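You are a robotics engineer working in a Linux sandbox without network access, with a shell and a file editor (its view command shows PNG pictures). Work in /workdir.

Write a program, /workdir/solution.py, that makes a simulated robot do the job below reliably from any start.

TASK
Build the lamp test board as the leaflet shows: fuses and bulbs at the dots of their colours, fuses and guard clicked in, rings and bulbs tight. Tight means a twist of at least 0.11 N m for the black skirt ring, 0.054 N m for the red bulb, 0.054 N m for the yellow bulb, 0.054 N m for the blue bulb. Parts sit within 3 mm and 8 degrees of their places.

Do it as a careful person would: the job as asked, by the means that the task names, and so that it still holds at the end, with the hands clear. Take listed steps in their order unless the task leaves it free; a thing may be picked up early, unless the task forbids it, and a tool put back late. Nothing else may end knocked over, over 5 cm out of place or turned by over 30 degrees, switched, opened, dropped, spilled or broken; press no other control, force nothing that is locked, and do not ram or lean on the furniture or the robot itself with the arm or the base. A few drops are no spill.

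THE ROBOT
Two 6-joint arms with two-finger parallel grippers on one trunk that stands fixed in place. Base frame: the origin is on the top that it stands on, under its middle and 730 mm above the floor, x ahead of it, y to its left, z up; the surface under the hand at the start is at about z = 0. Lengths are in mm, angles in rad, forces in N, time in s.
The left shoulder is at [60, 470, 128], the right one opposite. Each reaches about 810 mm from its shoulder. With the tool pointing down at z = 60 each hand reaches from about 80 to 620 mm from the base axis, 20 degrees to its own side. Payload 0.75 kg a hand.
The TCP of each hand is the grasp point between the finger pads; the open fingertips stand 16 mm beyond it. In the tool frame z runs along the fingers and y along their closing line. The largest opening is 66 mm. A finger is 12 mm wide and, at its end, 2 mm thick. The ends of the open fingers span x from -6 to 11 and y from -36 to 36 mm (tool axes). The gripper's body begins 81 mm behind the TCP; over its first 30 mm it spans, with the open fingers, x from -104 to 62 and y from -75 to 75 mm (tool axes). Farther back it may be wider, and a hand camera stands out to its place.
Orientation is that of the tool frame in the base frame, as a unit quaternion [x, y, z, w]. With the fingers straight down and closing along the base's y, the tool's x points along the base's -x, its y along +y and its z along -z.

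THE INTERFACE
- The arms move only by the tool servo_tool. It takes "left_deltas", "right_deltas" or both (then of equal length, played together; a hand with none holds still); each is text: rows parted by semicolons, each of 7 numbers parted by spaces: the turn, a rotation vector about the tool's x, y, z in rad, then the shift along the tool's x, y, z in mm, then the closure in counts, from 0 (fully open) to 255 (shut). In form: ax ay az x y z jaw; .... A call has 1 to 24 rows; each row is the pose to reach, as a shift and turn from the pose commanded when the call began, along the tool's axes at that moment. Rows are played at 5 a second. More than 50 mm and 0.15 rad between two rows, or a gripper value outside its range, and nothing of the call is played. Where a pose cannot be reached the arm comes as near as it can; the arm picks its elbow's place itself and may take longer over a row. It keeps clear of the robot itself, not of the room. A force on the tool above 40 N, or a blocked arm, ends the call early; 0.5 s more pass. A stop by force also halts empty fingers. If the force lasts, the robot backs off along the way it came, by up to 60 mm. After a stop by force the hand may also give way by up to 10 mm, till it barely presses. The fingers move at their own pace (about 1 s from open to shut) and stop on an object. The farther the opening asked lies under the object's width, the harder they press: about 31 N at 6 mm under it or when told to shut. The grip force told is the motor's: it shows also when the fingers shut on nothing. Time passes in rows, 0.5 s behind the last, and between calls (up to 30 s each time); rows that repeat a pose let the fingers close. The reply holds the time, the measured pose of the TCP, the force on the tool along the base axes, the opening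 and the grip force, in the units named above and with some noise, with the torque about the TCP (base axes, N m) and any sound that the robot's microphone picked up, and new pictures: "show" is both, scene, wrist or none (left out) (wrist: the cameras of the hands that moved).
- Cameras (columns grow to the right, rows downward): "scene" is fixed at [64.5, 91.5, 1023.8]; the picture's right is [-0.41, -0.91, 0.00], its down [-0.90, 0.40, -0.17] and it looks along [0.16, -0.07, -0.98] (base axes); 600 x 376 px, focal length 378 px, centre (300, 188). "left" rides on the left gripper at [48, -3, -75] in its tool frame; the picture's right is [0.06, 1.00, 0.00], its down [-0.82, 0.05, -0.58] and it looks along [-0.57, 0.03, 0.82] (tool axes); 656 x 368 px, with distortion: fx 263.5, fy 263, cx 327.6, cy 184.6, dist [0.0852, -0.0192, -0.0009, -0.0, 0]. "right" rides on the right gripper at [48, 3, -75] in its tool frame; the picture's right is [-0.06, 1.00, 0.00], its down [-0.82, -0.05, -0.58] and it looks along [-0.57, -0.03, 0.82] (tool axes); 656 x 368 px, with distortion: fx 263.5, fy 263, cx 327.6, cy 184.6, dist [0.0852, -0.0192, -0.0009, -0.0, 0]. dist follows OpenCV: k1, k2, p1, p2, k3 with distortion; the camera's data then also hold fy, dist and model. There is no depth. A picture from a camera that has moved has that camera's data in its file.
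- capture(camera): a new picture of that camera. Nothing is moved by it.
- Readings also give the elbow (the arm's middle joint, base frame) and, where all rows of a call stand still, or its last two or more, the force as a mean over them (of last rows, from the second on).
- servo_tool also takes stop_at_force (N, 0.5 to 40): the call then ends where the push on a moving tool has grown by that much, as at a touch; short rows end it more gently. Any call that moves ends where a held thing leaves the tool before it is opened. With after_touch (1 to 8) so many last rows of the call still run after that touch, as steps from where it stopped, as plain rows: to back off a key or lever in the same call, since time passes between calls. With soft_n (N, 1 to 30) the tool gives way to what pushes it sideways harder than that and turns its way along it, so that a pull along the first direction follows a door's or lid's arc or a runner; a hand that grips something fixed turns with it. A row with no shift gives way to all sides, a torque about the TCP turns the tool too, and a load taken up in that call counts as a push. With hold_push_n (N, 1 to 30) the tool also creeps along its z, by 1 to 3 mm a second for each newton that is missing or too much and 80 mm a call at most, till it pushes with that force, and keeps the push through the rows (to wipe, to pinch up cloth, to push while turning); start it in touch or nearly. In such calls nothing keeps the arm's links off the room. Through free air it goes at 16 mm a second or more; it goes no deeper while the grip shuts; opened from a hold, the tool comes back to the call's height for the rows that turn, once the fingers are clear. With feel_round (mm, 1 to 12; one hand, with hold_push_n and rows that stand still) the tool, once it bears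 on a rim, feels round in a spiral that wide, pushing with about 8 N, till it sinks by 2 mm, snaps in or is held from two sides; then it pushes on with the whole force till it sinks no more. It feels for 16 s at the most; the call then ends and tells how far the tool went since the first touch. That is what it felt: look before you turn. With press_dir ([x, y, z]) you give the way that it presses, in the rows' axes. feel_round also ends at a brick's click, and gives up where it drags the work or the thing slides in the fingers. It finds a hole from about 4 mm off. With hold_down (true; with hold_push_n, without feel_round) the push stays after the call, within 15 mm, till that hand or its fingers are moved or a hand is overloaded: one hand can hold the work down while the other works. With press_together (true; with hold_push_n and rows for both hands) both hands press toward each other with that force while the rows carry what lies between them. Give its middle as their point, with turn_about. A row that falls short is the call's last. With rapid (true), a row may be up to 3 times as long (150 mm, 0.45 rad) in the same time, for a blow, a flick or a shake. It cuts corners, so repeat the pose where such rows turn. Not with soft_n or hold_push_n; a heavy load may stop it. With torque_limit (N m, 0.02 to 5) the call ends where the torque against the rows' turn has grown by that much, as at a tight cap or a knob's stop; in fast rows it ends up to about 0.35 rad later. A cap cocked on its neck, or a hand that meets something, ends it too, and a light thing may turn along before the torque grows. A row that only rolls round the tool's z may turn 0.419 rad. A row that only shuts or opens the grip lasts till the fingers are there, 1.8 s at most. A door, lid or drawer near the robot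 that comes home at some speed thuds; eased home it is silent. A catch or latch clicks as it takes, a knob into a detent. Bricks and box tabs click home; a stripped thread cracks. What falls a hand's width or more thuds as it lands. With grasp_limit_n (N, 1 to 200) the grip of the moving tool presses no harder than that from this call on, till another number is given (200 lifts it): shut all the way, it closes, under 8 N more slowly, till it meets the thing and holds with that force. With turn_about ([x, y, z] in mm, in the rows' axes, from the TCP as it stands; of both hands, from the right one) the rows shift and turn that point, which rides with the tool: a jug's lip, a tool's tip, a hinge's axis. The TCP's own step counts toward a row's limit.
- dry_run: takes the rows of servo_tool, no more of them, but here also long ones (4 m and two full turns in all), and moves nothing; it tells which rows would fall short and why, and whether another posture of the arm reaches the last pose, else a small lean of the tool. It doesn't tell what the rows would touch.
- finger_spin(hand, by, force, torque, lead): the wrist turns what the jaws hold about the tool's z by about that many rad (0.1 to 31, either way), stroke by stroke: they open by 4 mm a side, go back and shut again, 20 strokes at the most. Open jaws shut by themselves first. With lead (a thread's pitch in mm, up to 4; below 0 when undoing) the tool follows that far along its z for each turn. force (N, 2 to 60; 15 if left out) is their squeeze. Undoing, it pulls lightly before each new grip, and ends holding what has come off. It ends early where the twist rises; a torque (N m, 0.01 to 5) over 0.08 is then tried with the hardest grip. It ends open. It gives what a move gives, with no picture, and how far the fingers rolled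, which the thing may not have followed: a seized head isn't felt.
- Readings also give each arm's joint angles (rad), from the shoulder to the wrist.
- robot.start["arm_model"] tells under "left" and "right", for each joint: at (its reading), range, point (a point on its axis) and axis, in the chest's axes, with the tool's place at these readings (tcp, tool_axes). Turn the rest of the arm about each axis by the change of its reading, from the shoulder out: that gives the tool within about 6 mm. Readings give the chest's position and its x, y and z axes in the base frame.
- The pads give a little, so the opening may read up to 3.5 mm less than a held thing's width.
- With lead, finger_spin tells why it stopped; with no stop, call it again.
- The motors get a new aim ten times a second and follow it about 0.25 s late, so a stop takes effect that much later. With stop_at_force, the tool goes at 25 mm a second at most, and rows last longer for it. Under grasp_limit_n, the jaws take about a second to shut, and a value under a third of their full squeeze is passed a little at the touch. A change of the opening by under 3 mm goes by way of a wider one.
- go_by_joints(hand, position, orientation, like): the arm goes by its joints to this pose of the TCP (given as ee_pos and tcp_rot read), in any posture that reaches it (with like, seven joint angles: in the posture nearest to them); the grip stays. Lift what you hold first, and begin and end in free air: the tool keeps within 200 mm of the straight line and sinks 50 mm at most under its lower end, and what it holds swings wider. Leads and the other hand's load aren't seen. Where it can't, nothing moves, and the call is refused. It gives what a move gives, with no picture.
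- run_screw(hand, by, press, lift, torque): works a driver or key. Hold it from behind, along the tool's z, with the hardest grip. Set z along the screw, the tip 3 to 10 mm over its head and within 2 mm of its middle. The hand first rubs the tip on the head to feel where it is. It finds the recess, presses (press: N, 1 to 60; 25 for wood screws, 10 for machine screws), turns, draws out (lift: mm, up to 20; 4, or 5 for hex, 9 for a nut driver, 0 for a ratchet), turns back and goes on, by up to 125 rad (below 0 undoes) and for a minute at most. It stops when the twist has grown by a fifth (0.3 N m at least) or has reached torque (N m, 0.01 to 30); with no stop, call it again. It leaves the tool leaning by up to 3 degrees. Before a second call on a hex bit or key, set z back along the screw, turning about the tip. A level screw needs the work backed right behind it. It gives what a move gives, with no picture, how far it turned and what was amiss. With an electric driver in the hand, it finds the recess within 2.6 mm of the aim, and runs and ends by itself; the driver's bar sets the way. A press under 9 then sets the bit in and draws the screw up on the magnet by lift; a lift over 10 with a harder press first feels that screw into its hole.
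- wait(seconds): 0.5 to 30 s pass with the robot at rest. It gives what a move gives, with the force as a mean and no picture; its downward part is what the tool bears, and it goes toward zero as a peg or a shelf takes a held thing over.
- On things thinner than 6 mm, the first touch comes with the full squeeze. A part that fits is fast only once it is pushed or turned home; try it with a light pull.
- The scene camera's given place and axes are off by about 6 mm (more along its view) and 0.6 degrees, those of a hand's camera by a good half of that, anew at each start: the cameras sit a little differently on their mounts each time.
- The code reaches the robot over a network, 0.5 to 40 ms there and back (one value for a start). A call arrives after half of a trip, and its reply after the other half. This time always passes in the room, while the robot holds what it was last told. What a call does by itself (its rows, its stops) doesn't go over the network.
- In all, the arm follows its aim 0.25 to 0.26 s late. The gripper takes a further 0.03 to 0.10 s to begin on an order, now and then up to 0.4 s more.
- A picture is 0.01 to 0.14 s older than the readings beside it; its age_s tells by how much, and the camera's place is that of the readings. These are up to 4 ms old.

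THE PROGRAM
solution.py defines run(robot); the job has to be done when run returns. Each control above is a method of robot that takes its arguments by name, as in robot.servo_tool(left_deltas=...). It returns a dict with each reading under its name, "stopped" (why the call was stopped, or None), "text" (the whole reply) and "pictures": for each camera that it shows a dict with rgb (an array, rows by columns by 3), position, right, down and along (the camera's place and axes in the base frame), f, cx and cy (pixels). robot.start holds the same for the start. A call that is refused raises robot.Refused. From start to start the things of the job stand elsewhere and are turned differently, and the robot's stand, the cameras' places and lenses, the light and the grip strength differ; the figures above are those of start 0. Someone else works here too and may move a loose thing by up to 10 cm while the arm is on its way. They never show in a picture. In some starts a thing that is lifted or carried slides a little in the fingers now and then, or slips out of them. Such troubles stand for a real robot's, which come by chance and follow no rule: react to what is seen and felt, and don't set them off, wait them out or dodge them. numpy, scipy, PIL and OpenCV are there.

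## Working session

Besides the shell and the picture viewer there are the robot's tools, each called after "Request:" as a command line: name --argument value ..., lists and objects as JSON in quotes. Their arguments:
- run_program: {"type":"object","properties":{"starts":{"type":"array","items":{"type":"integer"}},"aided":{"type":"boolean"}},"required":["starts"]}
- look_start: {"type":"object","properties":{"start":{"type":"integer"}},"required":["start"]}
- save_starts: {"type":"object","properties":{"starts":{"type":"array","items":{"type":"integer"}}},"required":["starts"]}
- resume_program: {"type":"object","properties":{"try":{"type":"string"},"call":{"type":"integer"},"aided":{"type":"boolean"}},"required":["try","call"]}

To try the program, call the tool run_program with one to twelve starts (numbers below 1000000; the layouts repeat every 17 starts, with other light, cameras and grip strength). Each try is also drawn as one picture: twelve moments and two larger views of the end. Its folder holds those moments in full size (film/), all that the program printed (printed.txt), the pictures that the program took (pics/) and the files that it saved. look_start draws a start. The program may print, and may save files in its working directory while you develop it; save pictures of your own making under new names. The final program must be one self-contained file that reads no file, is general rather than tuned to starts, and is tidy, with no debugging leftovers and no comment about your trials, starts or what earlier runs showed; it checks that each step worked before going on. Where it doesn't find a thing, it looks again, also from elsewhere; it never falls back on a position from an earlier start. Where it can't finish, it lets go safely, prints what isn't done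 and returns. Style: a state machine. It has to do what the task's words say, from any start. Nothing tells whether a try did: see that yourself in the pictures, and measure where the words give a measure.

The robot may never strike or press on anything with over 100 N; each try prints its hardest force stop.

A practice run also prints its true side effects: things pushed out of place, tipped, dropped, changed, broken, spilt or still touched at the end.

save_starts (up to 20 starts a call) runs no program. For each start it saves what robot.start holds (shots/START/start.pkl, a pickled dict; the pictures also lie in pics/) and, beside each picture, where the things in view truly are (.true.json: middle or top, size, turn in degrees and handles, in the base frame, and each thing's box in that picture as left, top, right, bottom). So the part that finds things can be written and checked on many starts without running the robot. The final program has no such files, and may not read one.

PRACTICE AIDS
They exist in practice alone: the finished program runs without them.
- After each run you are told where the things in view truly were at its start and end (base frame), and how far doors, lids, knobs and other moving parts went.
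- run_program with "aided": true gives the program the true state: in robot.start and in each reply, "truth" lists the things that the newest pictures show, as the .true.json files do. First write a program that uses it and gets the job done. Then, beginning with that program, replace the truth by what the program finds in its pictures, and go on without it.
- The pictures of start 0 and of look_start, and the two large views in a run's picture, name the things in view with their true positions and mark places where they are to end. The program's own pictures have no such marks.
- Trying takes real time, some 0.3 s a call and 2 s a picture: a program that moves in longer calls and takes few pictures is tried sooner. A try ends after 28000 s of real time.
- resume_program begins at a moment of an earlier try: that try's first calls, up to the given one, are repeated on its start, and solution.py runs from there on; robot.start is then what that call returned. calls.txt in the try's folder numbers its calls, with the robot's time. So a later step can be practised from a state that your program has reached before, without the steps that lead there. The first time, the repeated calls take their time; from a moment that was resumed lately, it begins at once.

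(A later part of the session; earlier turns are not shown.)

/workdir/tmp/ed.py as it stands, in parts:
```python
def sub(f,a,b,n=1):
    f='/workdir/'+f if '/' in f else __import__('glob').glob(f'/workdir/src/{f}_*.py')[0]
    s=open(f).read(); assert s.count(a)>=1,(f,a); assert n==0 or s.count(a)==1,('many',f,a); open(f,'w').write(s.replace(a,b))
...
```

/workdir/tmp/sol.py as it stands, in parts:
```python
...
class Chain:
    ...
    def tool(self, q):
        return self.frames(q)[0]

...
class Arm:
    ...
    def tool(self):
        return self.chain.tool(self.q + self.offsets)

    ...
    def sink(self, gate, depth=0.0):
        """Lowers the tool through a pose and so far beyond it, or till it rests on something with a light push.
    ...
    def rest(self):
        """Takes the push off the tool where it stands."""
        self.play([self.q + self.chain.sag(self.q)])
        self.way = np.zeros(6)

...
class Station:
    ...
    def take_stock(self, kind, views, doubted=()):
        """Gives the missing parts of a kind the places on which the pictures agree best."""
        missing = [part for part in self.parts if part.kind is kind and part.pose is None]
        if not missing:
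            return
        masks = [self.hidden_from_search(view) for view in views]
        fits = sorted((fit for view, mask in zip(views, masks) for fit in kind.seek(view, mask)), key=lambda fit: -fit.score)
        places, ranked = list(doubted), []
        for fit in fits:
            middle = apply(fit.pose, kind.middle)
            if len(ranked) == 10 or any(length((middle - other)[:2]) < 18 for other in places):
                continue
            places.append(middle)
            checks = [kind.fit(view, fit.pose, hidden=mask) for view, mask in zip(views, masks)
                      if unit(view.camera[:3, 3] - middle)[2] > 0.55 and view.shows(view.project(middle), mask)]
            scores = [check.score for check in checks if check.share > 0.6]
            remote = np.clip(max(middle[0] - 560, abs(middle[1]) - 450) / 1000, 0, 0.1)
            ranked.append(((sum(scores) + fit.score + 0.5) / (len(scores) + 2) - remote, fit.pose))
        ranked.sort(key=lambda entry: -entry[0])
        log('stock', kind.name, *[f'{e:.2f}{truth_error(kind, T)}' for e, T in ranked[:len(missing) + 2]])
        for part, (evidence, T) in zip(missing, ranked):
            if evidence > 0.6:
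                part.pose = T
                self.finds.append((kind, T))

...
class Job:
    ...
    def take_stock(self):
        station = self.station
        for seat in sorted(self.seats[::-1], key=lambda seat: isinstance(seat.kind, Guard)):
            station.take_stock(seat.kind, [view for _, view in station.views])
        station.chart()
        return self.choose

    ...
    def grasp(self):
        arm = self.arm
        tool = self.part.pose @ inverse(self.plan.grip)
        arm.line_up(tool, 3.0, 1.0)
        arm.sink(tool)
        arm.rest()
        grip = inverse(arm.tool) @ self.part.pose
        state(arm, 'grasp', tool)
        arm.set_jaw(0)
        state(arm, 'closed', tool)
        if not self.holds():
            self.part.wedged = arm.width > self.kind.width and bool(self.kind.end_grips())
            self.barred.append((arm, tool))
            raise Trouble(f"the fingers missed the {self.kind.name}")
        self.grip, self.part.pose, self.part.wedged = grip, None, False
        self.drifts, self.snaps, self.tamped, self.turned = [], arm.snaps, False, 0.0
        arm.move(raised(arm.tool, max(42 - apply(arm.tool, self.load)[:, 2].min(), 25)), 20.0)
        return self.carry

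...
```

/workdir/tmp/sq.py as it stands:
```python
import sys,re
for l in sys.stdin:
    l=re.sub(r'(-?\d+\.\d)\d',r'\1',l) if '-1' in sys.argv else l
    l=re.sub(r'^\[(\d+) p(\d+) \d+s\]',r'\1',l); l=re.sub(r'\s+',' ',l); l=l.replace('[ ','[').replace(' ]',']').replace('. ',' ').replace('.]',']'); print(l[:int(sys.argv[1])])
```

```bash
cd /workdir; cat src/g_parts.py src/e_board.py; cat dev/hooks.py dev/common.py; cat build.py; ls dev tmp runs | head -150
```

```text
from f_room import *

# ---------------------------------------------------------------- the parts

LEANING = np.array([6, 6, 6, 0.2, 0.2, 0.3])  # how far a part that does not lie flat may be from a guess
NEAR_AND_FAR = ((8, 4, 2.5), (20, 8, 4, 2.5))  # pixels within which a fit seeks edges, round by round


def best_of(fits):
    return max(fits, key=lambda fit: fit.score)


def lean_cost(pitch):
    return 4 * pitch ** 2 + 0.5 * abs(pitch)


class Thread:
    """How a part is screwed on: mm a turn, turns, the twist that is tight, the squeeze for it and the seat's play in rad."""

    def __init__(self, pitch, turns, tight, squeeze, play):
        self.pitch, self.angle, self.tight, self.squeeze, self.play = pitch, 2 * np.pi * turns, tight, squeeze, play

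    def advance(self, turned):
        return self.pitch * min(turned, self.angle) / (2 * np.pi)


class Kind:
    """A sort of part: its shape, its looks, how it is gripped and where it belongs. Its z is up once it is fitted."""

    period = np.pi  # it looks the same when turned by this much about z; None if it is round
    rests = ((np.eye(4), 1),)  # how it may lie on the table, and at how many headings to try each
    spread = np.array([5, 5, 1.2, 0.008, 0.008, 0.3])  # how far its pose may be from such a guess
    held_spread = np.array([2, 1, 2, 0.02, 0.06, 0.06])  # the same in the fingers, in the tool's axes
    swings = (-0.24, -0.12, 0.12, 0.24)  # turns by which a fit may be stuck beside the true heading
    floats = False  # whether it is found at any height, as on a rack
    pitches = (0, 0.15, -0.15, 0.3, -0.3, 0.45, -0.45)  # by which the fingers may lean when they hold it
    rack = 0.0  # how far a wooden rack, which looks like bare table, may reach round where it is found
    sunk = -np.inf  # up to which height its seat hides it
    thread = None
    clicks = False

    def symmetries(self):
        """The turns that leave the part as it is."""
        return [spin(angle) for angle in np.arange(0, 6.28, self.period or np.pi / 12)]

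    def grip(self, angle=0.0, pitch=0.0, along=0.0):
        """The part's pose in the tool's axes."""
        return shift(0.5 if self.thread else 2.0, 0, self.depth) @ inverse(pointing_down(self.handle + along * X, angle, pitch))

    def grips(self):
        """The ways to hold the part, each with a cost."""
        return [(lean_cost(pitch), self.grip(angle, pitch))
                for pitch in self.pitches for angle in np.arange(0, self.period or 0.1, np.pi / 12)]

    def end_grips(self):
        """Ways to draw the part out from where the fingers find no room at its middle."""
        return []

    def outlines(self, view, local, above):
        """Masks of the part's tell-tale patch in a picture, and of a band round it."""
        inner, outer = np.zeros((2, view.rows, view.columns), np.uint8)
        corners = apply(local, np.maximum(self.patch, (-np.inf, -np.inf, above)))
        view.cover(inner, corners, 0)
        view.cover(outer, corners, 2 + int(1000 / length(corners.mean(0))))
        return inner > 0, outer > inner

    def fit(self, view, guess, spread=None, reaches=(8, 4, 2.5), hidden=None, axes=np.eye(3), above=-np.inf):
        """Fits the part near a pose; the fit's score tells from 0 to 1 how well the picture bears it out."""
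        def edges_for(eye):
            edges = self.edges(eye)
            return edges[edges.points[:, 2] > above]

        pivot = pose(axes, apply(guess, self.middle))
        local, back = inverse(view.camera) @ pivot, inverse(pivot) @ guess
        hidden, spread = view.hidden if hidden is None else hidden, self.spread if spread is None else spread
        fit = Fit(view, edges_for, lambda values: local @ step_pose(values) @ back, spread, reaches, hidden)
        fit.pose, fit.score = view.camera @ fit.local, 0.0
        if fit.support > 0.3 and abs(fit.values[2]) < 2.5 * spread[2] + 2:
            cue = self.cue_in(view)
            inner, outer = (cue[mask & (hidden == 0)] for mask in self.outlines(view, fit.local, above))
            contrast = inner.sum() / max(len(inner), 1) - 0.5 * outer.sum() / max(len(outer), 1)
            fit.score = fit.support * float(np.clip(contrast / self.contrast, 0, 1))
        return fit

    def polish(self, view, fit, hidden, spread=None):
        """The best of the fits that begin turned, nearer and farther than this one."""
        for starts in ([(angle, 0) for angle in self.swings], [(0, share) for share in (-0.04, 0, 0.04)]):
            middle = apply(fit.pose, self.middle)
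            sight = middle - view.camera[:3, 3]
            guesses = [shift(*middle + share * sight * self.floats) @ spin(angle) @ shift(*-middle) @ fit.pose for angle, share in starts]
            fit = best_of([fit] + [self.fit(view, guess, spread, (5, 2.5), hidden) for guess in guesses])
        return fit

    def refit(self, view, guess, hidden):
        """Fits the part from near by, where it was seen from afar. It may lean on something."""
        middle = apply(guess, self.middle)
        first = best_of(self.fit(view, guess, None, reaches, hidden) for reaches in NEAR_AND_FAR)
        best = best_of([self.polish(view, first, hidden)] + self.seek(view, hidden, middle))
        if best.score < 0.8:
            first = best_of(self.fit(view, T, LEANING, reaches, hidden) for T in (guess, best.pose) for reaches in NEAR_AND_FAR)
            leaning = self.polish(view, first, hidden, LEANING)
            if leaning.score > best.score + 0.1:
                return leaning
        return best

    def cue_in(self, view):
        if self.name not in view.cues:
            view.cues[self.name] = self.cue(view)
        return view.cues[self.name]

    def spots(self, view, rest, hidden):
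        """Places, with a heading, where a picture shows a patch of the part's colour and size."""
        cell, height, eye = self.half[1] / 4, apply(rest, self.middle)[2], view.camera[:3, 3]
        steps = np.arange(-1.6, 1.6, cell / (eye[2] - height)) * (eye[2] - height)
        places = np.stack(np.meshgrid(eye[0] + steps, eye[1] + steps, [height], indexing="ij"), -1)[:, :, 0]
        pixels = view.project(places)
        shown = view.shows(pixels, hidden).astype(np.float32)
        cue = shown * view.sample(self.cue_in(view).astype(np.float32), pixels)
        steps = np.arange(-1, 1.001, 1 / (self.half[0] // cell + 6)) * (self.half[0] // cell + 6) * cell
        offsets = np.stack(np.meshgrid(steps, steps, [0], indexing="ij"), -1)[:, :, 0]
        headings, scores = np.arange(0, np.pi, np.pi / 24 if self.half[0] > self.half[1] else np.pi), []
        for angle in headings:
            along, across = np.abs(offsets @ level(angle)), offsets @ level(angle + np.pi / 2)
            radius = np.hypot(np.maximum(along - self.half[0] + self.half[1], 0), across) / self.half[1]
            inner, outer = ((mask / mask.sum()).astype(np.float32) for mask in (radius < 1, abs(radius - 2) < 0.35))
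            scores.append(cv2.filter2D(cue, -1, inner) / np.maximum(cv2.filter2D(shown, -1, inner), 0.8)
                          - cv2.filter2D(cue, -1, outer) / np.maximum(cv2.filter2D(shown, -1, outer), 0.1))
        score = np.max(scores, 0)
        peaks = np.argwhere((score > 0.3) & (score == cv2.dilate(score, np.ones((11, 11)))))
        found = []
        for i, j in sorted(peaks, key=lambda peak: -score[tuple(peak)]):
            if len(found) < 8 and all(length(places[i, j] - other) > self.half[0] for other, _ in found):
                found.append((places[i, j], headings[np.argmax([layer[i, j] for layer in scores])]))
        return found

    def fit_any_way(self, view, rest, place, angle, tries, hidden=None):
        """The best of the fits that begin at several headings."""
        span = self.period if self.period and tilt(rest) < 0.1 else 2 * np.pi
        centred = shift(*-apply(rest, self.middle)) @ rest
        reach = np.clip(round(130 * self.half[1] / length(place - view.camera[:3, 3])), 6, 20)
        return best_of(self.fit(view, shift(*place) @ spin(angle + span * k / tries) @ centred, None, (reach, 4, 2.5), hidden)
                       for k in range(tries))

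    def seek(self, view, hidden, near=None):
        """Fits of all that looks like this part in a picture, or near a place in it."""
        fits = [self.fit_any_way(view, rest, place, angle, tries, hidden) for rest, tries in self.rests
                for place, angle in self.spots(view, rest, hidden) if near is None or length((place - near)[:2]) < 30]
        fits = [self.polish(view, fit, hidden) for fit in fits if fit.score > 0.4 and fit.share > 0.5]
        return [fit for fit in fits if fit.score > 0.5 and fit.share > 0.5]


class Fuse(Kind):
    middle, half, contrast = 0 * Z, (7, 7), 0.65
    corners = lathe((5.1, -19), (5.1, 19))[:, ::-1]
    patch = lathe((4.6, -9), (4.6, 9))[:, ::-1]
    rests = ((shift(0, 0, 11), 10),)
    spread = np.array([5, 5, 5, 0.012, 0.012, 0.3])
    held_spread = np.array([2, 1, 1.5, 0.02, 0.02, 0.06])
    handle, depth, width = 0 * Z, 12.0, 10.0
    seat_height, entry, clicks = 31.0, 5.0, True
    end_play = 1.0
    rack, floats = 65.0, True

    def __init__(self, colour):
        self.colour, self.name = colour, f"{colour} fuse"

    def symmetries(self):
        return [pose(turn(X * roll)) @ flip for roll in (0, 0.12, -0.12) for flip in super().symmetries()]

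    def grips(self):
        return [(lean_cost(pitch), self.grip(0, pitch)) for pitch in self.pitches]

    def end_grips(self):
        return [(lean_cost(pitch), self.grip(0, pitch, 18.5)) for pitch in self.pitches[:3]]

    def cue(self, view):
        return view.painted(self.colour)

    def edges(self, eye):
        paint = {"red": unit([1, -0.8, -0.3]), "yellow": unit([0.4, 0.6, -1]), "blue": unit([-1, 0, 1])}[self.colour]
        edges = [flanks(eye, -8.5 * X, 8.5 * X, 4.85, paint, 1.2)]
        for end in (-1, 1):
            band, cap = (circle(end * x * X, radius, count=24, axes=(Y, Z)) for x, radius in ((9.3, 4.85), (18.85, 4.9)))
            band = band[facing(band, eye, 0.2)]
            edges += [Edges(band.points, band.along, -end * X, paint), cap[facing(cap, eye, 0.2) | (eye[0] * end > 25)],
                      flanks(eye, end * 10 * X, end * 18 * X, 4.97, ANY, 1.5, 0.35)]
        return joined(edges)


class Guard(Kind):
    name = "clear guard"
    middle, half, contrast = 11 * Z, (77, 14), 0.5
    corners = patch = np.vstack([box(x, 13, 0, 21.5) for x in (77, 46, 15)])
    handle, depth, width = 14 * Z, 8.0, 26.0
    seat_height, entry, clicks = 18.5, 15.0, True
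    end_play = 3.0

    def grips(self):
        return [(lean_cost(pitch) + abs(along) / 40, self.grip(0, pitch, along))
                for pitch in self.pitches for along in (0, 20, -20, 40, -40)]

    def cue(self, view):
        warmth = (view.tone[..., 1] ** 2 - view.tone[..., 2] ** 2) / (view.value + 10)
        wooden = (view.wooden() & (view.hidden == 0)).astype(np.float32)
        usual = cv2.blur(warmth * wooden, (161, 161)) / (cv2.blur(wooden, (161, 161)) + 1e-3)
        return (cv2.blur(warmth, (3, 3)) < 0.75 * usual) & (view.saturation > 0.17) & (np.abs(view.hue - 20) < 20)

    def edges(self, eye):
        return box_rim(eye, (-77, -13, 0), (77, 13, 20.7), unit([-0.2, -0.6, 1]), 2.0, 0.4)


class Foot(Kind):
    name = "cream foot"
    middle, half, contrast = 10 * Z, (22, 22), 0.65
    corners = patch = np.vstack([box(29, 20, 0, 7.5), lathe((17.8, 23.8))])
    rests = ((np.eye(4), 8),)
    handle, depth, width = 17 * Z, 10.0, 35.5
    seat_height, entry = 19.0, 7.0

    def cue(self, view):
        return (view.saturation < 0.33) & (view.value > 85) & ((np.abs(view.hue - 50) < 26) | (view.value > 240))

    def edges(self, eye):
        plate = joined([box_rim(eye, (-28.87, -19.83, 0), (28.87, 19.83, 7.5), unit([0, 0.5, 1]))]
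                       + [circle((x, 0, 7.5), 2.6, -BRIGHT, 14) for x in (-23.45, 23.45)])
        outer, inner = circle(Z * 23.5, 17.2, ANY, 48, 0.6), circle(Z * 23.3, 15.7, -BRIGHT, 48)
        collar = joined([outer, inner[facing(inner, eye)]])
        return joined([beside(plate, eye, 19, 0, 24), collar[np.abs(collar.points[:, 0]) > 6.5]])


class Shell(Kind):
    name = "brass shell"
    middle, half, contrast = 16 * Z, (14, 14), 0.6
    patch = lathe((14.2, 0), (14.2, 25))
    corners = np.vstack([patch, box(3, 17.7, 10, 15)])
    rests = ((np.eye(4), 6),)
    swings = np.arange(-1.5, 1.6, 0.15)
    handle, depth, width = 21 * Z, 12.0, 28.5
    seat_height, entry, sunk = 27.0, 16.0, 17.0

    def grips(self):
        """Best between the lugs, with one of them in sight."""
        return [(cost + 2 * (abs(grip[1, 1]) - 0.55) ** 2 + (abs(grip[1, 1]) > 0.8), grip) for cost, grip in super().grips()]

    def cue(self, view):
        golden = (np.abs(view.hue - 47) < 17) & ((view.saturation > 0.35) | (view.value > 240))
        return golden | ((np.abs(view.hue - 30) < 14) & (view.saturation > 0.73))

    def edges(self, eye):
        foot = circle(Z * 0.8, 14.3, ANY, 40, 0.6)
        lugs = joined([box_rim(eye, (-2.9, low, 10), (2.9, high, 15), ANY, 1.0, 1.0)
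                       for low, high in ((14, 17.7), (-17.7, -14))])
        return joined([circle(Z * 24.8, 14.2, ANY, 48), circle(Z * 24.8, 13.3, ANY, 48, 0.6),
                       flanks(eye, 2 * Z, 24 * Z, 14.2, weight=0.6), foot[facing(foot, eye, 0.1)],
                       beside(lugs, eye, 14.8, 0, 25)])


class Ring(Kind):
    name, period = "black ring", None
    middle, half, contrast = 16 * Z, (20, 20), 0.5
    corners = patch = lathe((22, 0), (21.2, 27))
    handle, depth, width = 19 * Z, 9.0, 42.5
    seat_height, entry = 33.0, 10.0
    thread = Thread(pitch=2.0, turns=2.0, tight=0.11, squeeze=13.0, play=0.0)

    def cue(self, view):
        return (view.saturation * view.value < 32) & (view.value < 135)

    def edges(self, eye):
        foot, far, near = (circle(Z * 2.5, 21.9, -BRIGHT, 48), circle(Z * 27.2, 20.9, -unit([1, 0.2, -0.3]), 64),
                           circle(Z * 27.2, 20.9, ANY, 64))
        return joined([far[~facing(far, eye)], near[facing(near, eye)], circle(Z * 27.2, 16.8, ANY, 48),
                       flanks(eye, 2 * Z, 26 * Z, 21.3, -BRIGHT, weight=0.6), foot[facing(foot, eye, 0.1)]])


class Bulb(Kind):
    period = None
    middle, half, contrast = 50.5 * Z, (20, 20), 0.75
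    patch = lathe(*((22.3 * np.cos(angle), 50.5 + 22.3 * np.sin(angle)) for angle in np.linspace(-1.3, 1.3, 7)))
    corners = np.vstack([patch, lathe((8, 0), (13.3, 6))])
    rests = ((shift(0, 0, 3), 1), (shift(0, 0, 12) @ pose(turn(Y * np.radians(78))), 12))
    spread = np.array([5, 5, 4, 0.02, 0.02, 0.3])
    handle, depth, width = middle, 8.0, 45.0
    pitches = Kind.pitches + (0.6, -0.6, 0.75, -0.75)
    seat_height, entry, sunk = 35.5, 11.0, 27.0
    rack, floats = 75.0, True
    thread = Thread(pitch=3.6, turns=1.5, tight=0.054, squeeze=8.0, play=0.16)

    def __init__(self, colour):
        self.colour, self.name = colour, f"{colour} bulb"

    def cue(self, view):
        return view.painted(self.colour)

    def edges(self, eye):
        ball, band = ball_rim(eye, self.middle, 22.25, ANY, 64), circle(Z * 28, 14.3, ANY, 40)
        neck = joined([band[facing(band, eye, 0.15)], flanks(eye, 22 * Z, 28 * Z, 14.1, ANY, 1.0),
                       flanks(eye, 7 * Z, 21 * Z, 12.9, ANY, 2.0, 0.5)])
        sight = unit(eye - neck.points)
        clear = np.linalg.norm(np.cross(self.middle - neck.points, sight), axis=1) > 23.5
        return joined([ball[ball.points[:, 2] > 40], neck[clear]])
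from d_fingers import *

# ---------------------------------------------------------------- the wooden base

# The base's axes: x from the red dot to the blue one, y from the fuses to the lamps, z up from the table.
COLOURS = ("red", "yellow", "blue")
BOARD_HALF, BOARD_TOP = (150.0, 65.0), 18.0
BLOCK_HALF, BLOCK_TOP = (73.6, 9.9), 22.7
LAMP_STEP, LAMP_Y, DOT_Y = 95.0, 24.0, -8.0
FUSE_STEP, FUSE_Y = 50.0, -42.0
ON_WOOD = {"red": unit([0.1, -1, -0.3]), "yellow": unit([0.3, 0.8, -0.6]), "blue": unit([-0.8, 0, 0.8])}
ON_BLACK = {"red": X, "yellow": unit([1, 0.8, 0]), "blue": unit([0, 0.4, 1])}


def lamp_dot(index):
    return np.array([(index - 1) * LAMP_STEP, DOT_Y, BOARD_TOP + 0.1])


def fuse_dot(index):
    return np.array([(index - 1) * FUSE_STEP, FUSE_Y, BLOCK_TOP + 0.1])


BOARD_EDGES = joined([rectangle([0, -0.3, BOARD_TOP], 149.05, 64.35, unit([0.5, 1, 0]), 4.0, 0.4)]
                     + [circle(lamp_dot(i), 5.94, ON_WOOD[colour], 24) for i, colour in enumerate(COLOURS)])
FUSE_DOT_EDGES = joined([circle(fuse_dot(i), 4.06, ON_BLACK[colour], 16) for i, colour in enumerate(COLOURS)])
BLOCK_EDGES = rectangle([0, FUSE_Y, BLOCK_TOP], *BLOCK_HALF, -BRIGHT, 3.0, 0.7)


def board_edges(eye):
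    far_side = ((eye - BLOCK_EDGES.points) * BLOCK_EDGES.inward).sum(1) > -8
    return joined([BOARD_EDGES, FUSE_DOT_EDGES, BLOCK_EDGES[far_side]])


def fit_board(view, board, spread, reaches, hidden=None, pivot=(0, 0, BOARD_TOP)):
    """Fits the base near this pose; the values are a step about the pivot, in the base's axes."""
    local, back = inverse(view.camera) @ board @ shift(*pivot), inverse(shift(*pivot))
    return Fit(view, board_edges, lambda values: local @ step_pose(values) @ back, spread, reaches, hidden)


def find_board(view, hidden_for=lambda board: None):
    """Searches a picture for the base by pairs of its dots; gives the best fit or None."""
    dots = [(i, view.on_level(blob.centre, BOARD_TOP + 2))
            for i, colour in enumerate(COLOURS) for blob in view.blobs(view.painted(colour))
            if blob.oval > 0.93 and 5 < blob.size_at(BOARD_TOP) < 17]
    best = None
    for (i, first), (j, second) in itertools.combinations(dots, 2):
        for dot in (lamp_dot, fuse_dot):
            if i == j or not 0.78 < length(second - first) / length(dot(j) - dot(i)) < 1.25:
                continue
            middle, eye = (first + second) / 2, view.camera[:3, 3]
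            middle = eye + (middle - eye) * length(dot(j) - dot(i)) / length(second - first)
            pivot = (dot(i) + dot(j)) / 2
            board = shift(*middle) @ spin(heading(second - first)) @ shift(*-pivot)
            fit = fit_board(view, board, [8, 8, 15, 0.08, 0.08, 0.05], (12, 8, 4, 2.5), hidden_for(board), pivot)
            if fit.support > 0.65 and fit.share > 0.3 and (best is None or fit.support > best.support):
                best = fit
            if best is not None and best.support > 0.85:
                return best
    return best


class Sighting:
    """The base as one hand's camera saw it, with the arm's motor angles."""

    SPREAD = np.array([20, 20, 20, 0.1, 0.1, 0.1])
    UNMODELLED = np.array([0.3, 0.3, 0.3, 0.002, 0.002, 0.002])

    def __init__(self, arm, view, fit):
        fit = Fit(view, board_edges, lambda values, local=fit.local: local @ step_pose(values), self.SPREAD, (2.5,))
        self.arm, self.q, self.local = arm, view.q, fit.local
        self.weight = np.linalg.cholesky(np.linalg.inv(fit.covariance + np.diag(self.UNMODELLED ** 2))).T


def calibrate(arms, sightings, finger_fits):
    """Sets the joints' zero offsets and the cameras' mounts so that all sightings agree; gives the base's pose."""
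    last = sightings[-1]
    guess = last.arm.camera_at(last.q) @ last.local
    finger_weights = [np.linalg.cholesky(np.linalg.inv(fit.covariance)).T for fit in finger_fits]

    def adopt(values):
        for arm, own in zip(arms, values[3:].reshape(2, 12)):
            arm.offsets, arm.mount = own[:6], arm.told_mount @ step_pose(own[6:])
        return shift(*values[:2], 0) @ spin(values[2])

    def misses(values):
        board, found = adopt(values), []
        for own, fit, weight in zip(values[3:].reshape(2, 12), finger_fits, finger_weights):
            found += [own[:6] / 0.04, weight @ (own[6:] - fit.values)]
        for seen in sightings:
            found.append(seen.weight @ pose_step(inverse(seen.arm.camera_at(seen.q) @ seen.local) @ board))
        return np.concatenate(found)

    start = np.concatenate([[*guess[:2, 3], heading(guess[:3, 0])]]
                           + [np.r_[arm.offsets, fit.values] for arm, fit in zip(arms, finger_fits)])
    start = least_squares(misses, start, x_scale="jac", max_nfev=8).x
    result = least_squares(misses, start, x_scale="jac", loss="cauchy", f_scale=3.0, max_nfev=12)
    #D log('calibration', len(sightings), np.sqrt(np.mean(result.fun ** 2)), np.abs(result.fun).max(), result.x[:3], *[np.r_[o[:6] * 1000, o[6:9], o[9:] * 1000].round(1) for o in result.x[3:].reshape(2, 12)])
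    return adopt(result.x)
import pickle, time, traceback
EVENTS = []
_logf = open('log.txt', 'w')
np.set_printoptions(precision=2, suppress=True, linewidth=200)
class Spy:
    def __init__(s, robot):
        s._r = robot; s.start = robot.start; s.Refused = robot.Refused; s.n = 0; s.pics = 0; s.clock = 0; s.truth = robot.start.get('truth')
        global SPY; SPY = s
    def __getattr__(s, name):
        def call(**kw):
            s.n += 1
            try: r = getattr(s._r, name)(**kw)
            except s.Refused as e:
                log('REFUSED', name, str(e)[:300]); raise
            s.pics += len(r.get('pictures', {})); s.clock = r.get('clock', s.clock); s.last = r
            if r.get('truth'): s.truth = r['truth']
            extra = [l for l in r['text'].split('\n') if not l.startswith(('clock', 'left_', 'right_', 'chest', 'left joints', 'right joints', 'taken'))]
            if any(extra) and name != 'dry_run': log('  >', name, ' | '.join(extra)[:500])
            return r
        return call
def log(*a):
    _logf.write(f'[{SPY.n} p{SPY.pics} {SPY.clock:.0f}s] ' + ' '.join(f'{x:.2f}' if isinstance(x, (float, np.floating)) else str(x) for x in a) + '\n'); _logf.flush()
def event(kind, **d): EVENTS.append(dict(kind=kind, n=SPY.n, pic=SPY.pics, **d))
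def guarded(f, robot):
    t0 = time.time(); c0 = time.process_time(); spy = Spy(robot)
    try: f(spy)
    except Exception: log(traceback.format_exc()); print(traceback.format_exc()[-500:])
    log('real', time.time() - t0, 'cpu', time.process_time() - c0)
    pickle.dump(EVENTS, open('events.pkl', 'wb'))
def truth_of(kind,T):
    best=None
    for e in EVENTS[::-1]:
        for t in e.get('truth') or []:
            if t['name'].split()[-1]==kind.name.split()[-1] and t['name'].split()[0]==kind.name.split()[0]:
                c=apply(T,(kind.corners.max(0)+kind.corners.min(0))/2); d=c-t['centre']
                if length(d)<25: return t,d
    return None,None
def truth_error(kind,T):
    t,d=truth_of(kind,T)
    if t is None: return f'(none at {T[:3,3].round()})'
    return f"({d[0]:.0f},{d[1]:.0f},{d[2]:.0f};{wrap(np.degrees(heading(T[:3,0]))-t['yaw'],180) if kind.period else 0:.0f})"
def truth_on_board():
    T=SPY.truth or []; b=[t for t in T if 'base' in t['name']]
    if b: truth_on_board.b=b[0]
    if not hasattr(truth_on_board,'b'): return ''
    b=truth_on_board.b; B=inverse(shift(*b['centre'][:2],0)@spin(np.radians(b['yaw']))); s=f"base {b['centre'][:2]} {b['yaw']}"
    for t in T:
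        p=apply(B,t['centre'])
        if t is not b and abs(p[0])<160 and abs(p[1])<75: s+=f" | {t['name'].split()[-1]} {p[0]:.0f},{p[1]:.0f} z{t['foot_top_z'][0]:.0f}-{t['foot_top_z'][1]:.0f} y{t['yaw']-b['yaw']:.0f} t{t['tilt']}"
    return s
def lp(T): return np.r_[T[:3,3],np.degrees(turn_vector(T[:3,:3]))].round(1)
def truth_on_board(seat=None):
    T=SPY.truth or []; b=[t for t in T if 'base' in t['name']]
    if b: truth_on_board.b=b[0]
    if not hasattr(truth_on_board,'b'): return ''
    b=truth_on_board.b; B=inverse(shift(*b['centre'][:2],0)@spin(np.radians(b['yaw']))); s=f"  base {b['centre'][0]:.0f},{b['centre'][1]:.0f} {b['yaw']:.0f}"
    for t in T:
        p=apply(B,t['centre'])
        if t is not b and abs(p[0])<160 and abs(p[1])<75 and (seat is None or length(p[:2]-seat.pose[:2,3])<24): s+=f" | {t['name'].split()[-1]} {p[0]:.0f},{p[1]:.0f} z{t['foot_top_z'][0]:.0f}-{t['foot_top_z'][1]:.0f} y{t['yaw']-b['yaw']:.0f} t{t['tilt']}"
    return s
def state(a,tag,goal,*more): log(' ',tag,a.tool[:3,3]-goal[:3,3],'w',a.width,a.grip,'F',a.force,'tw',a.twist,'lead',((a.aim-a.q-a.chain.sag(a.q))*1000).round(),*more)
def on_state(job,state):
    n=state.__name__; log('--',n)
    if n in ('choose','reach_round','recover','search','tamp','check','finish'):
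        S=job.station; keep=S.views,S.finger_fits,S.robot; S.views,S.finger_fits,S.robot=[],{},None; places=S.room.places; S.room.places=None
        for a in S.arms: a.robot=None
        import zlib; open(f'state_{SPY.n}_{n}.pkz','wb').write(zlib.compress(dumps(job)))
        S.views,S.finger_fits,S.robot=keep; S.room.places=places
        for a in S.arms: a.robot=S.robot
import io
def dumps(o):
    class P(pickle.Pickler):
        def persistent_id(s,x): return x.__name__ if isinstance(x,type) and globals().get(x.__name__) is x and x.__module__==Job.__module__ else None
    f=io.BytesIO(); P(f).dump(o); return f.getvalue()
def loads(b):
    class U(pickle.Unpickler):
        def persistent_load(s,n): return globals()[n]
    return U(io.BytesIO(b)).load()
def resumed(robot):
    import zlib,base64; job=loads(zlib.decompress(base64.b64decode(SAVED))); S=job.station; S.robot=robot; S.room.places=Room().places; SPY.n=SAVED_N
    for a in S.arms: a.robot=robot
    event('start',start=None,truth=robot.truth); return job
def main(robot):
    if 'SAVED' in globals(): job=resumed(robot); return job.run(getattr(job,SAVED_STATE))
    event('start',start={k:v for k,v in robot.start.items() if k!='pictures'},truth=robot.truth)
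    job=Job(robot); prepare(job); job.run()
def prepare(job): pass
def run(robot): guarded(main,robot)
import sys,glob,re
parts=[re.sub(r'^from [a-z]_\w+ import \*\n+','',open(f).read()) for f in sorted(glob.glob('src/[a-z]_*.py'))]
s='\n\n'.join(p.rstrip('\n')+'\n' for p in parts)
saved=[a for a in sys.argv[1:] if a.endswith('.pkz')]; sys.argv=[a for a in sys.argv if a not in saved]
if len(sys.argv)>1:
    s=re.sub(r'(?m)^(\s*)#D ',r'\1',s)
    s+='\n\n'+open('dev/hooks.py').read()+'\n'+'\n'.join(open(f'dev/{a}.py').read() for a in sys.argv[1:])
    for f in saved:
        import base64; n,name=re.search(r'state_(\d+)_(\w+)',f).groups(); s+=f'\nSAVED_N={n}; SAVED_STATE={name!r}\nSAVED={base64.b64encode(open(f,"rb").read())!r}\n'
else:
    s=re.sub(r'(?m)^\s*#D .*\n','',s)
open('solution.py','w').write(s); compile(s,'solution.py','exec'); print(len(s.split('\n')),'lines')
dev:
common.py
hooks.py
t1.py
t2.py
t3.py
t4.py
t5.py
t6.py
t7.py
t8.py

runs:
002_start1
003_start0
004_start0
004_start11
004_start17
004_start28
005_start1
005_start10
005_start12
005_start13
005_start16
005_start2
005_start6
005_start7
005_start8
006_start1
007_start1
008_start0
008_start13
008_start3
008_start4
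008_start7
008_start8
009_start13
009_start3
009_start4
010_start1
011_start1
012_start1
013_start13
013_start3
013_start4
014_start3
015_start3
016_start7
017_start7
018_start34
018_start35
018_start36
018_start39
018_start40
018_start41
018_start42
018_start46

tmp:
a.png
b.png
ba.py
ba2.py
baseviews.pkl
cal.py
col.py
cu.py
det.py
dims.py
e1.py
e2.py
ed.py
fing.py
kerr.py
kin.py
lg.sh
load.py
mk.py
mont.py
pins.py
pl.py
poses.pkl
rf.py
show.py
sim.py
sol.py
sq.py
v.py
w
x.py
```

```bash
cd /workdir; cat tmp/ed.py tmp/lg.sh; grep -n -E "grasp|closed|TROUBLE|>" runs/018_start35/log.txt | cut -c1-220 | head -30; sed -n 1,200p src/b_view.py
```

```text
def sub(f,a,b,n=1):
    f='/workdir/'+f if '/' in f else __import__('glob').glob(f'/workdir/src/{f}_*.py')[0]
    s=open(f).read(); assert s.count(a)>=1,(f,a); assert n==0 or s.count(a)==1,('many',f,a); open(f,'w').write(s.replace(a,b))
def between(f,a,b,new):
    f='/workdir/'+f if '/' in f else __import__('glob').glob(f'/workdir/src/{f}_*.py')[0]
    s=open(f).read(); i=s.index(a); j=s.index(b,i+1) if b else len(s); open(f,'w').write(s[:i]+new+s[j:])
#!/bin/bash
# lg.sh run pattern width
grep -E "$2" runs/$1/log.txt | python3 tmp/sq.py ${3:-170} -1
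53:[124 p53 276s] -- grasp
54:[133 p53 286s]   grasp [ 0.44 -0.53 -0.99] w 27.00 0.00 F [-2.2  2.5 -0.8] tw 0.01 lead [ 0. -5.  5. -0. -3.  0.]
55:[134 p53 288s]   closed [ 0.76 -0.95 -0.8 ] w 8.60 30.60 F [ 0.4 -0.4  0. ] tw -0.01 lead [ 0. -5.  5.  0. -1.  0.]
65:[145 p54 301s]   > servo_tool heard: snap
77:[154 p56 310s] -- grasp
78:[158 p56 315s]   grasp [-1.19  2.    2.63] w 26.80 0.10 F [-9.8 14.9 -1.2] tw 0.04 lead [  0.   1.   6.   0. -14.   2.]
79:[159 p56 316s]   closed [0.22 0.11 4.03] w 8.00 30.90 F [ 5.5 -9.2  2.4] tw -0.08 lead [ 0.  0. 10.  0. -6.  2.]
81:[161 p56 320s]   > servo_tool stopped in row 9 (left hand): the held thing left the tool; the commanded pose is now the measured one
82:[161 p56 320s] TROUBLE the left arm stopped: stopped in row 9 (left hand): the held thing left the tool; the commanded pose is now the measured one
102:    for place in self.stopovers(target) if best.cost > STOPOVER_COST + 0.3 else ():
from a_geom import *

# ---------------------------------------------------------------- pictures

BRIGHT = np.array([1.0, 1.0, 1.0]) / 3 ** 0.5
ANY = np.zeros(3)


class View:
    """A picture, its lens, the pose of its camera and what is hidden in it."""

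    def __init__(self, picture, q=None):
        self.q, self.cues = q, {}
        self.rgb = np.asarray(picture["rgb"], np.uint8)
        self.rows, self.columns = self.rgb.shape[:2]
        self.focal = np.array([picture["f"], picture.get("fy", picture["f"])], float)
        self.centre = np.array([picture["cx"], picture["cy"]], float) - 0.5
        self.dist = np.array(picture.get("dist", np.zeros(5)), float)
        axes = np.c_[picture["right"], picture["down"], picture["along"]]
        self.told = pose(Rotation.from_matrix(axes).as_matrix(), picture["position"])
        self.camera = self.told
        smooth = cv2.GaussianBlur(self.rgb.astype(np.float32), (0, 0), 0.6)
        self.tone = np.sqrt(smooth + 8.0)
        self.hue, self.saturation, self.value = cv2.split(cv2.cvtColor(smooth, cv2.COLOR_RGB2HSV))
        self.hidden = np.zeros((self.rows, self.columns), np.uint8)

    def image_of(self, local):
        """Pixels of points given in the camera's axes."""
        depth = np.maximum(local[..., 2], 1.0)
        x = np.clip(local[..., 0] / depth, -1.7, 1.7)
        y = np.clip(local[..., 1] / depth, -1.1, 1.1)
        k1, k2, p1, p2, k3 = self.dist
        r2 = x * x + y * y
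        scale = 1 + r2 * (k1 + r2 * (k2 + r2 * k3))
        u = x * scale + 2 * p1 * x * y + p2 * (r2 + 2 * x * x)
        v = y * scale + p1 * (r2 + 2 * y * y) + 2 * p2 * x * y
        return np.stack([u, v], -1) * self.focal + self.centre

    def project(self, points):
        return self.image_of(apply(inverse(self.camera), points))

    def local_rays(self, pixels):
        flat = ((np.asarray(pixels, float) - self.centre) / self.focal).reshape(-1, 1, 2)
        flat = cv2.undistortPoints(flat, np.eye(3), self.dist).reshape(-1, 2)
        return unit(np.c_[flat, np.ones(len(flat))]).reshape(np.shape(pixels)[:-1] + (3,))

    def rays(self, pixels):
        return self.local_rays(pixels) @ self.camera[:3, :3].T

    def on_level(self, pixels, height):
        """Where the pixels' rays meet the level plane at this height."""
        rays, eye = self.rays(pixels), self.camera[:3, 3]
        return eye + rays * ((height - eye[2]) / np.minimum(rays[..., 2:], -0.02))

    def sample(self, image, pixels, how=cv2.INTER_LINEAR):
        flat = np.asarray(pixels, np.float32).reshape(-1, 2)
        count = len(flat)
        grid = np.resize(flat, (count // 1024 + 1, min(max(count, 1), 1024), 2))
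        values = cv2.remap(image, grid, None, how, borderMode=cv2.BORDER_REPLICATE)
        values = values.reshape((-1,) + image.shape[2:])[:count]
        return values.reshape(np.shape(pixels)[:-1] + image.shape[2:])

    def shows(self, pixels, hidden=None):
        u, v = pixels[..., 0], pixels[..., 1]
        inside = (u > 2) & (v > 2) & (u < self.columns - 3) & (v < self.rows - 3)
        mask = self.hidden if hidden is None else hidden
        return inside & (self.sample(mask, pixels, cv2.INTER_NEAREST) == 0)

    def cover(self, mask, local, grow=2):
        """Marks the convex body with these corners (camera axes) in a mask."""
        if local[:, 2].max() < 5:
            return
        flat = (local[:, :2] / np.maximum(local[:, 2:], 2.0)).astype(np.float32)
        frame = np.float32([[-1.5, -0.9], [1.5, -0.9], [1.5, 0.9], [-1.5, 0.9]])
        area, hull = cv2.intersectConvexConvex(cv2.convexHull(flat * 500), frame * 500)
        if area <= 0:
            return
        hull = hull.reshape(-1, 2) / 500
        share = np.linspace(0, 1, 8, endpoint=False)[None, :, None]
        rim = (hull[:, None] * (1 - share) + np.roll(hull, -1, 0)[:, None] * share).reshape(-1, 2)
        outline = np.round(self.image_of(np.c_[rim, np.ones(len(rim))])).astype(np.int32)
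        cv2.fillPoly(mask, [outline], 1)
        if grow:
            cv2.polylines(mask, [outline], True, 1, 2 * grow)

    def hidden_with(self, bodies):
        """The mask of what is hidden, with these convex bodies added."""
        mask = self.hidden.copy()
        for body in bodies:
            self.cover(mask, apply(inverse(self.camera), body))
        return mask

    def painted(self, colour):
        """The pixels of a red, yellow or blue paint."""
        middle, span, least = {"red": (-4, 13, 0.35), "yellow": (52, 14, 0.4), "blue": (225, 25, 0.2)}[colour]
        return (np.abs(wrap(self.hue - middle, 360)) < span) & (self.saturation > least) & (self.value > 55)

    def wooden(self):
        return (np.abs(self.hue - 22) < 16) & (self.saturation > 0.27) & (self.value > 60)

    def blobs(self, mask, least=12):
        count, labels, boxes, _ = cv2.connectedComponentsWithStats((mask & (self.hidden == 0)).astype(np.uint8))
        return [Blob(self, np.argwhere(labels[v:v + high, u:u + wide] == label)[:, ::-1] + (u, v))
                for label, (u, v, wide, high, area) in enumerate(boxes) if label and area >= least]


class Blob:
    """A connected patch of pixels."""

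    def __init__(self, view, pixels):
        self.view, self.pixels, self.centre = view, pixels, pixels.mean(0)
        self.oval = len(pixels) / (4 * np.pi * np.sqrt(np.linalg.det(np.cov(pixels.T, bias=True) + np.eye(2) / 12)))

    def size_at(self, height):
        """The diameter of a level disc at this height that would look as large."""
        here, right, below = self.view.on_level(self.centre + [(0, 0), (1, 0), (0, 1)], height)
        return np.sqrt(4 / np.pi * len(self.pixels) * length(np.cross(right - here, below - here)))


class Edges:
    """Points on edges: place, direction, the side that is 'inside' and the colour change toward it."""

    def __init__(self, points, along, inward, change=ANY, weight=1.0):
        self.points = np.asarray(points, float).reshape(-1, 3)
        self.along = np.broadcast_to(along, self.points.shape)
        self.inward = np.broadcast_to(inward, self.points.shape)
        self.change = np.broadcast_to(change, self.points.shape)
        self.weight = np.broadcast_to(weight, len(self.points))

    def fields(self):
        return self.points, self.along, self.inward, self.change, self.weight

    def __len__(self):
        return len(self.points)

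    def __getitem__(self, keep):
        return Edges(*(field[keep] for field in self.fields()))

    def moved(self, T):
        R = T[:3, :3]
        return Edges(apply(T, self.points), self.along @ R.T, self.inward @ R.T, self.change, self.weight)


def joined(parts):
    return Edges(*(np.concatenate(field) for field in zip(*(part.fields() for part in parts))))


def line(a, b, inward, change=ANY, step=2.0, weight=1.0):
    a, b = np.asarray(a, float), np.asarray(b, float)
    count = max(1, round(length(b - a) / step))
    share = (np.arange(count)[:, None] + 0.5) / count
    return Edges(a + share * (b - a), unit(b - a), inward, change, weight)


def circle(centre, radius, change=ANY, count=32, weight=1.0, axes=(X, Y)):
    angle = (np.arange(count)[:, None] + 0.5) * 2 * np.pi / count
    out = np.cos(angle) * axes[0] + np.sin(angle) * axes[1]
    along = np.cos(angle) * axes[1] - np.sin(angle) * axes[0]
    return Edges(np.asarray(centre, float) + radius * out, along, -out, change, weight)


def rectangle(centre, half_x, half_y, change=ANY, step=2.0, weight=1.0):
    centre = np.asarray(centre, float)
    sides = []
    for sign in (-1, 1):
        for u, v, a, b in ((X, Y, half_x, half_y), (Y, X, half_y, half_x)):
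            middle = centre + sign * b * v
            sides.append(line(middle - (a - 0.7) * u, middle + (a - 0.7) * u, -sign * v, change, step, weight))
    return joined(sides)


def flanks(eye, a, b, radius, change=ANY, step=2.0, weight=1.0):
    """The two lines where a cylinder from a to b turns away from the eye."""
    a, b = np.asarray(a, float), np.asarray(b, float)
    axis = unit(b - a)
    toward = eye - a - axis * np.dot(eye - a, axis)
    cosine = min(radius / max(length(toward), 1e-6), 1.0)
    lines = []
    for sign in (-1, 1):
        out = cosine * unit(toward) + sign * np.sqrt(1 - cosine ** 2) * np.cross(axis, unit(toward))
        lines.append(line(a + radius * out, b + radius * out, -out, change, step, weight))
    return joined(lines)[:None if cosine < 0.9 else 0]


def ball_rim(eye, centre, radius, change=ANY, count=48):
    toward = eye - np.asarray(centre, float)
    cosine = radius / length(toward)
    u = unit(np.cross(toward, [0.31, 0.57, 0.13]))
    v = np.cross(unit(toward), u)
    middle = centre + unit(toward) * radius * cosine
    return circle(middle, radius * np.sqrt(max(1 - cosine ** 2, 0.01)), change, count, axes=(u, v))


def facing(edges, eye, slack=0.0):
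    """Which points of a circle lie on the side of their cylinder that is turned to the eye."""
    return (unit(eye - edges.points) * edges.inward).sum(1) < -slack


def box_rim(eye, low, high, change=ANY, step=2.0, creases=0.0):
    """The outline of a box as the eye sees it; with a weight for them, also the edges between its visible faces."""
```

```bash
cd /workdir/tmp; cat > e1.py <<'EOF'
from ed import *
sub('j','''        for seat in sorted(self.seats[::-1], key=lambda seat: isinstance(seat.kind, Guard)):
            station.take_stock(seat.kind, [view for _, view in station.views])
''','''        for kind in sorted(dict.fromkeys(seat.kind for seat in self.seats[::-1]), key=lambda kind: isinstance(kind, Guard)):
            station.take_stock(kind, [view for _, view in station.views])
''')
sub('h','if evidence > 0.6:','if evidence > (0.55 if len(views) > 1 else 0.6):')
sub('j','''        arm.sink(tool)
        arm.rest()
        grip = inverse''','''        for _ in range(3):
            arm.sink(tool)
            arm.rest()
            if arm.tool[2, 3] < tool[2, 3] + 1.5:
                break
        grip = inverse''')
EOF
python3 e1.py; cd ..; python3 build.py common
```

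```text
2157 lines
```

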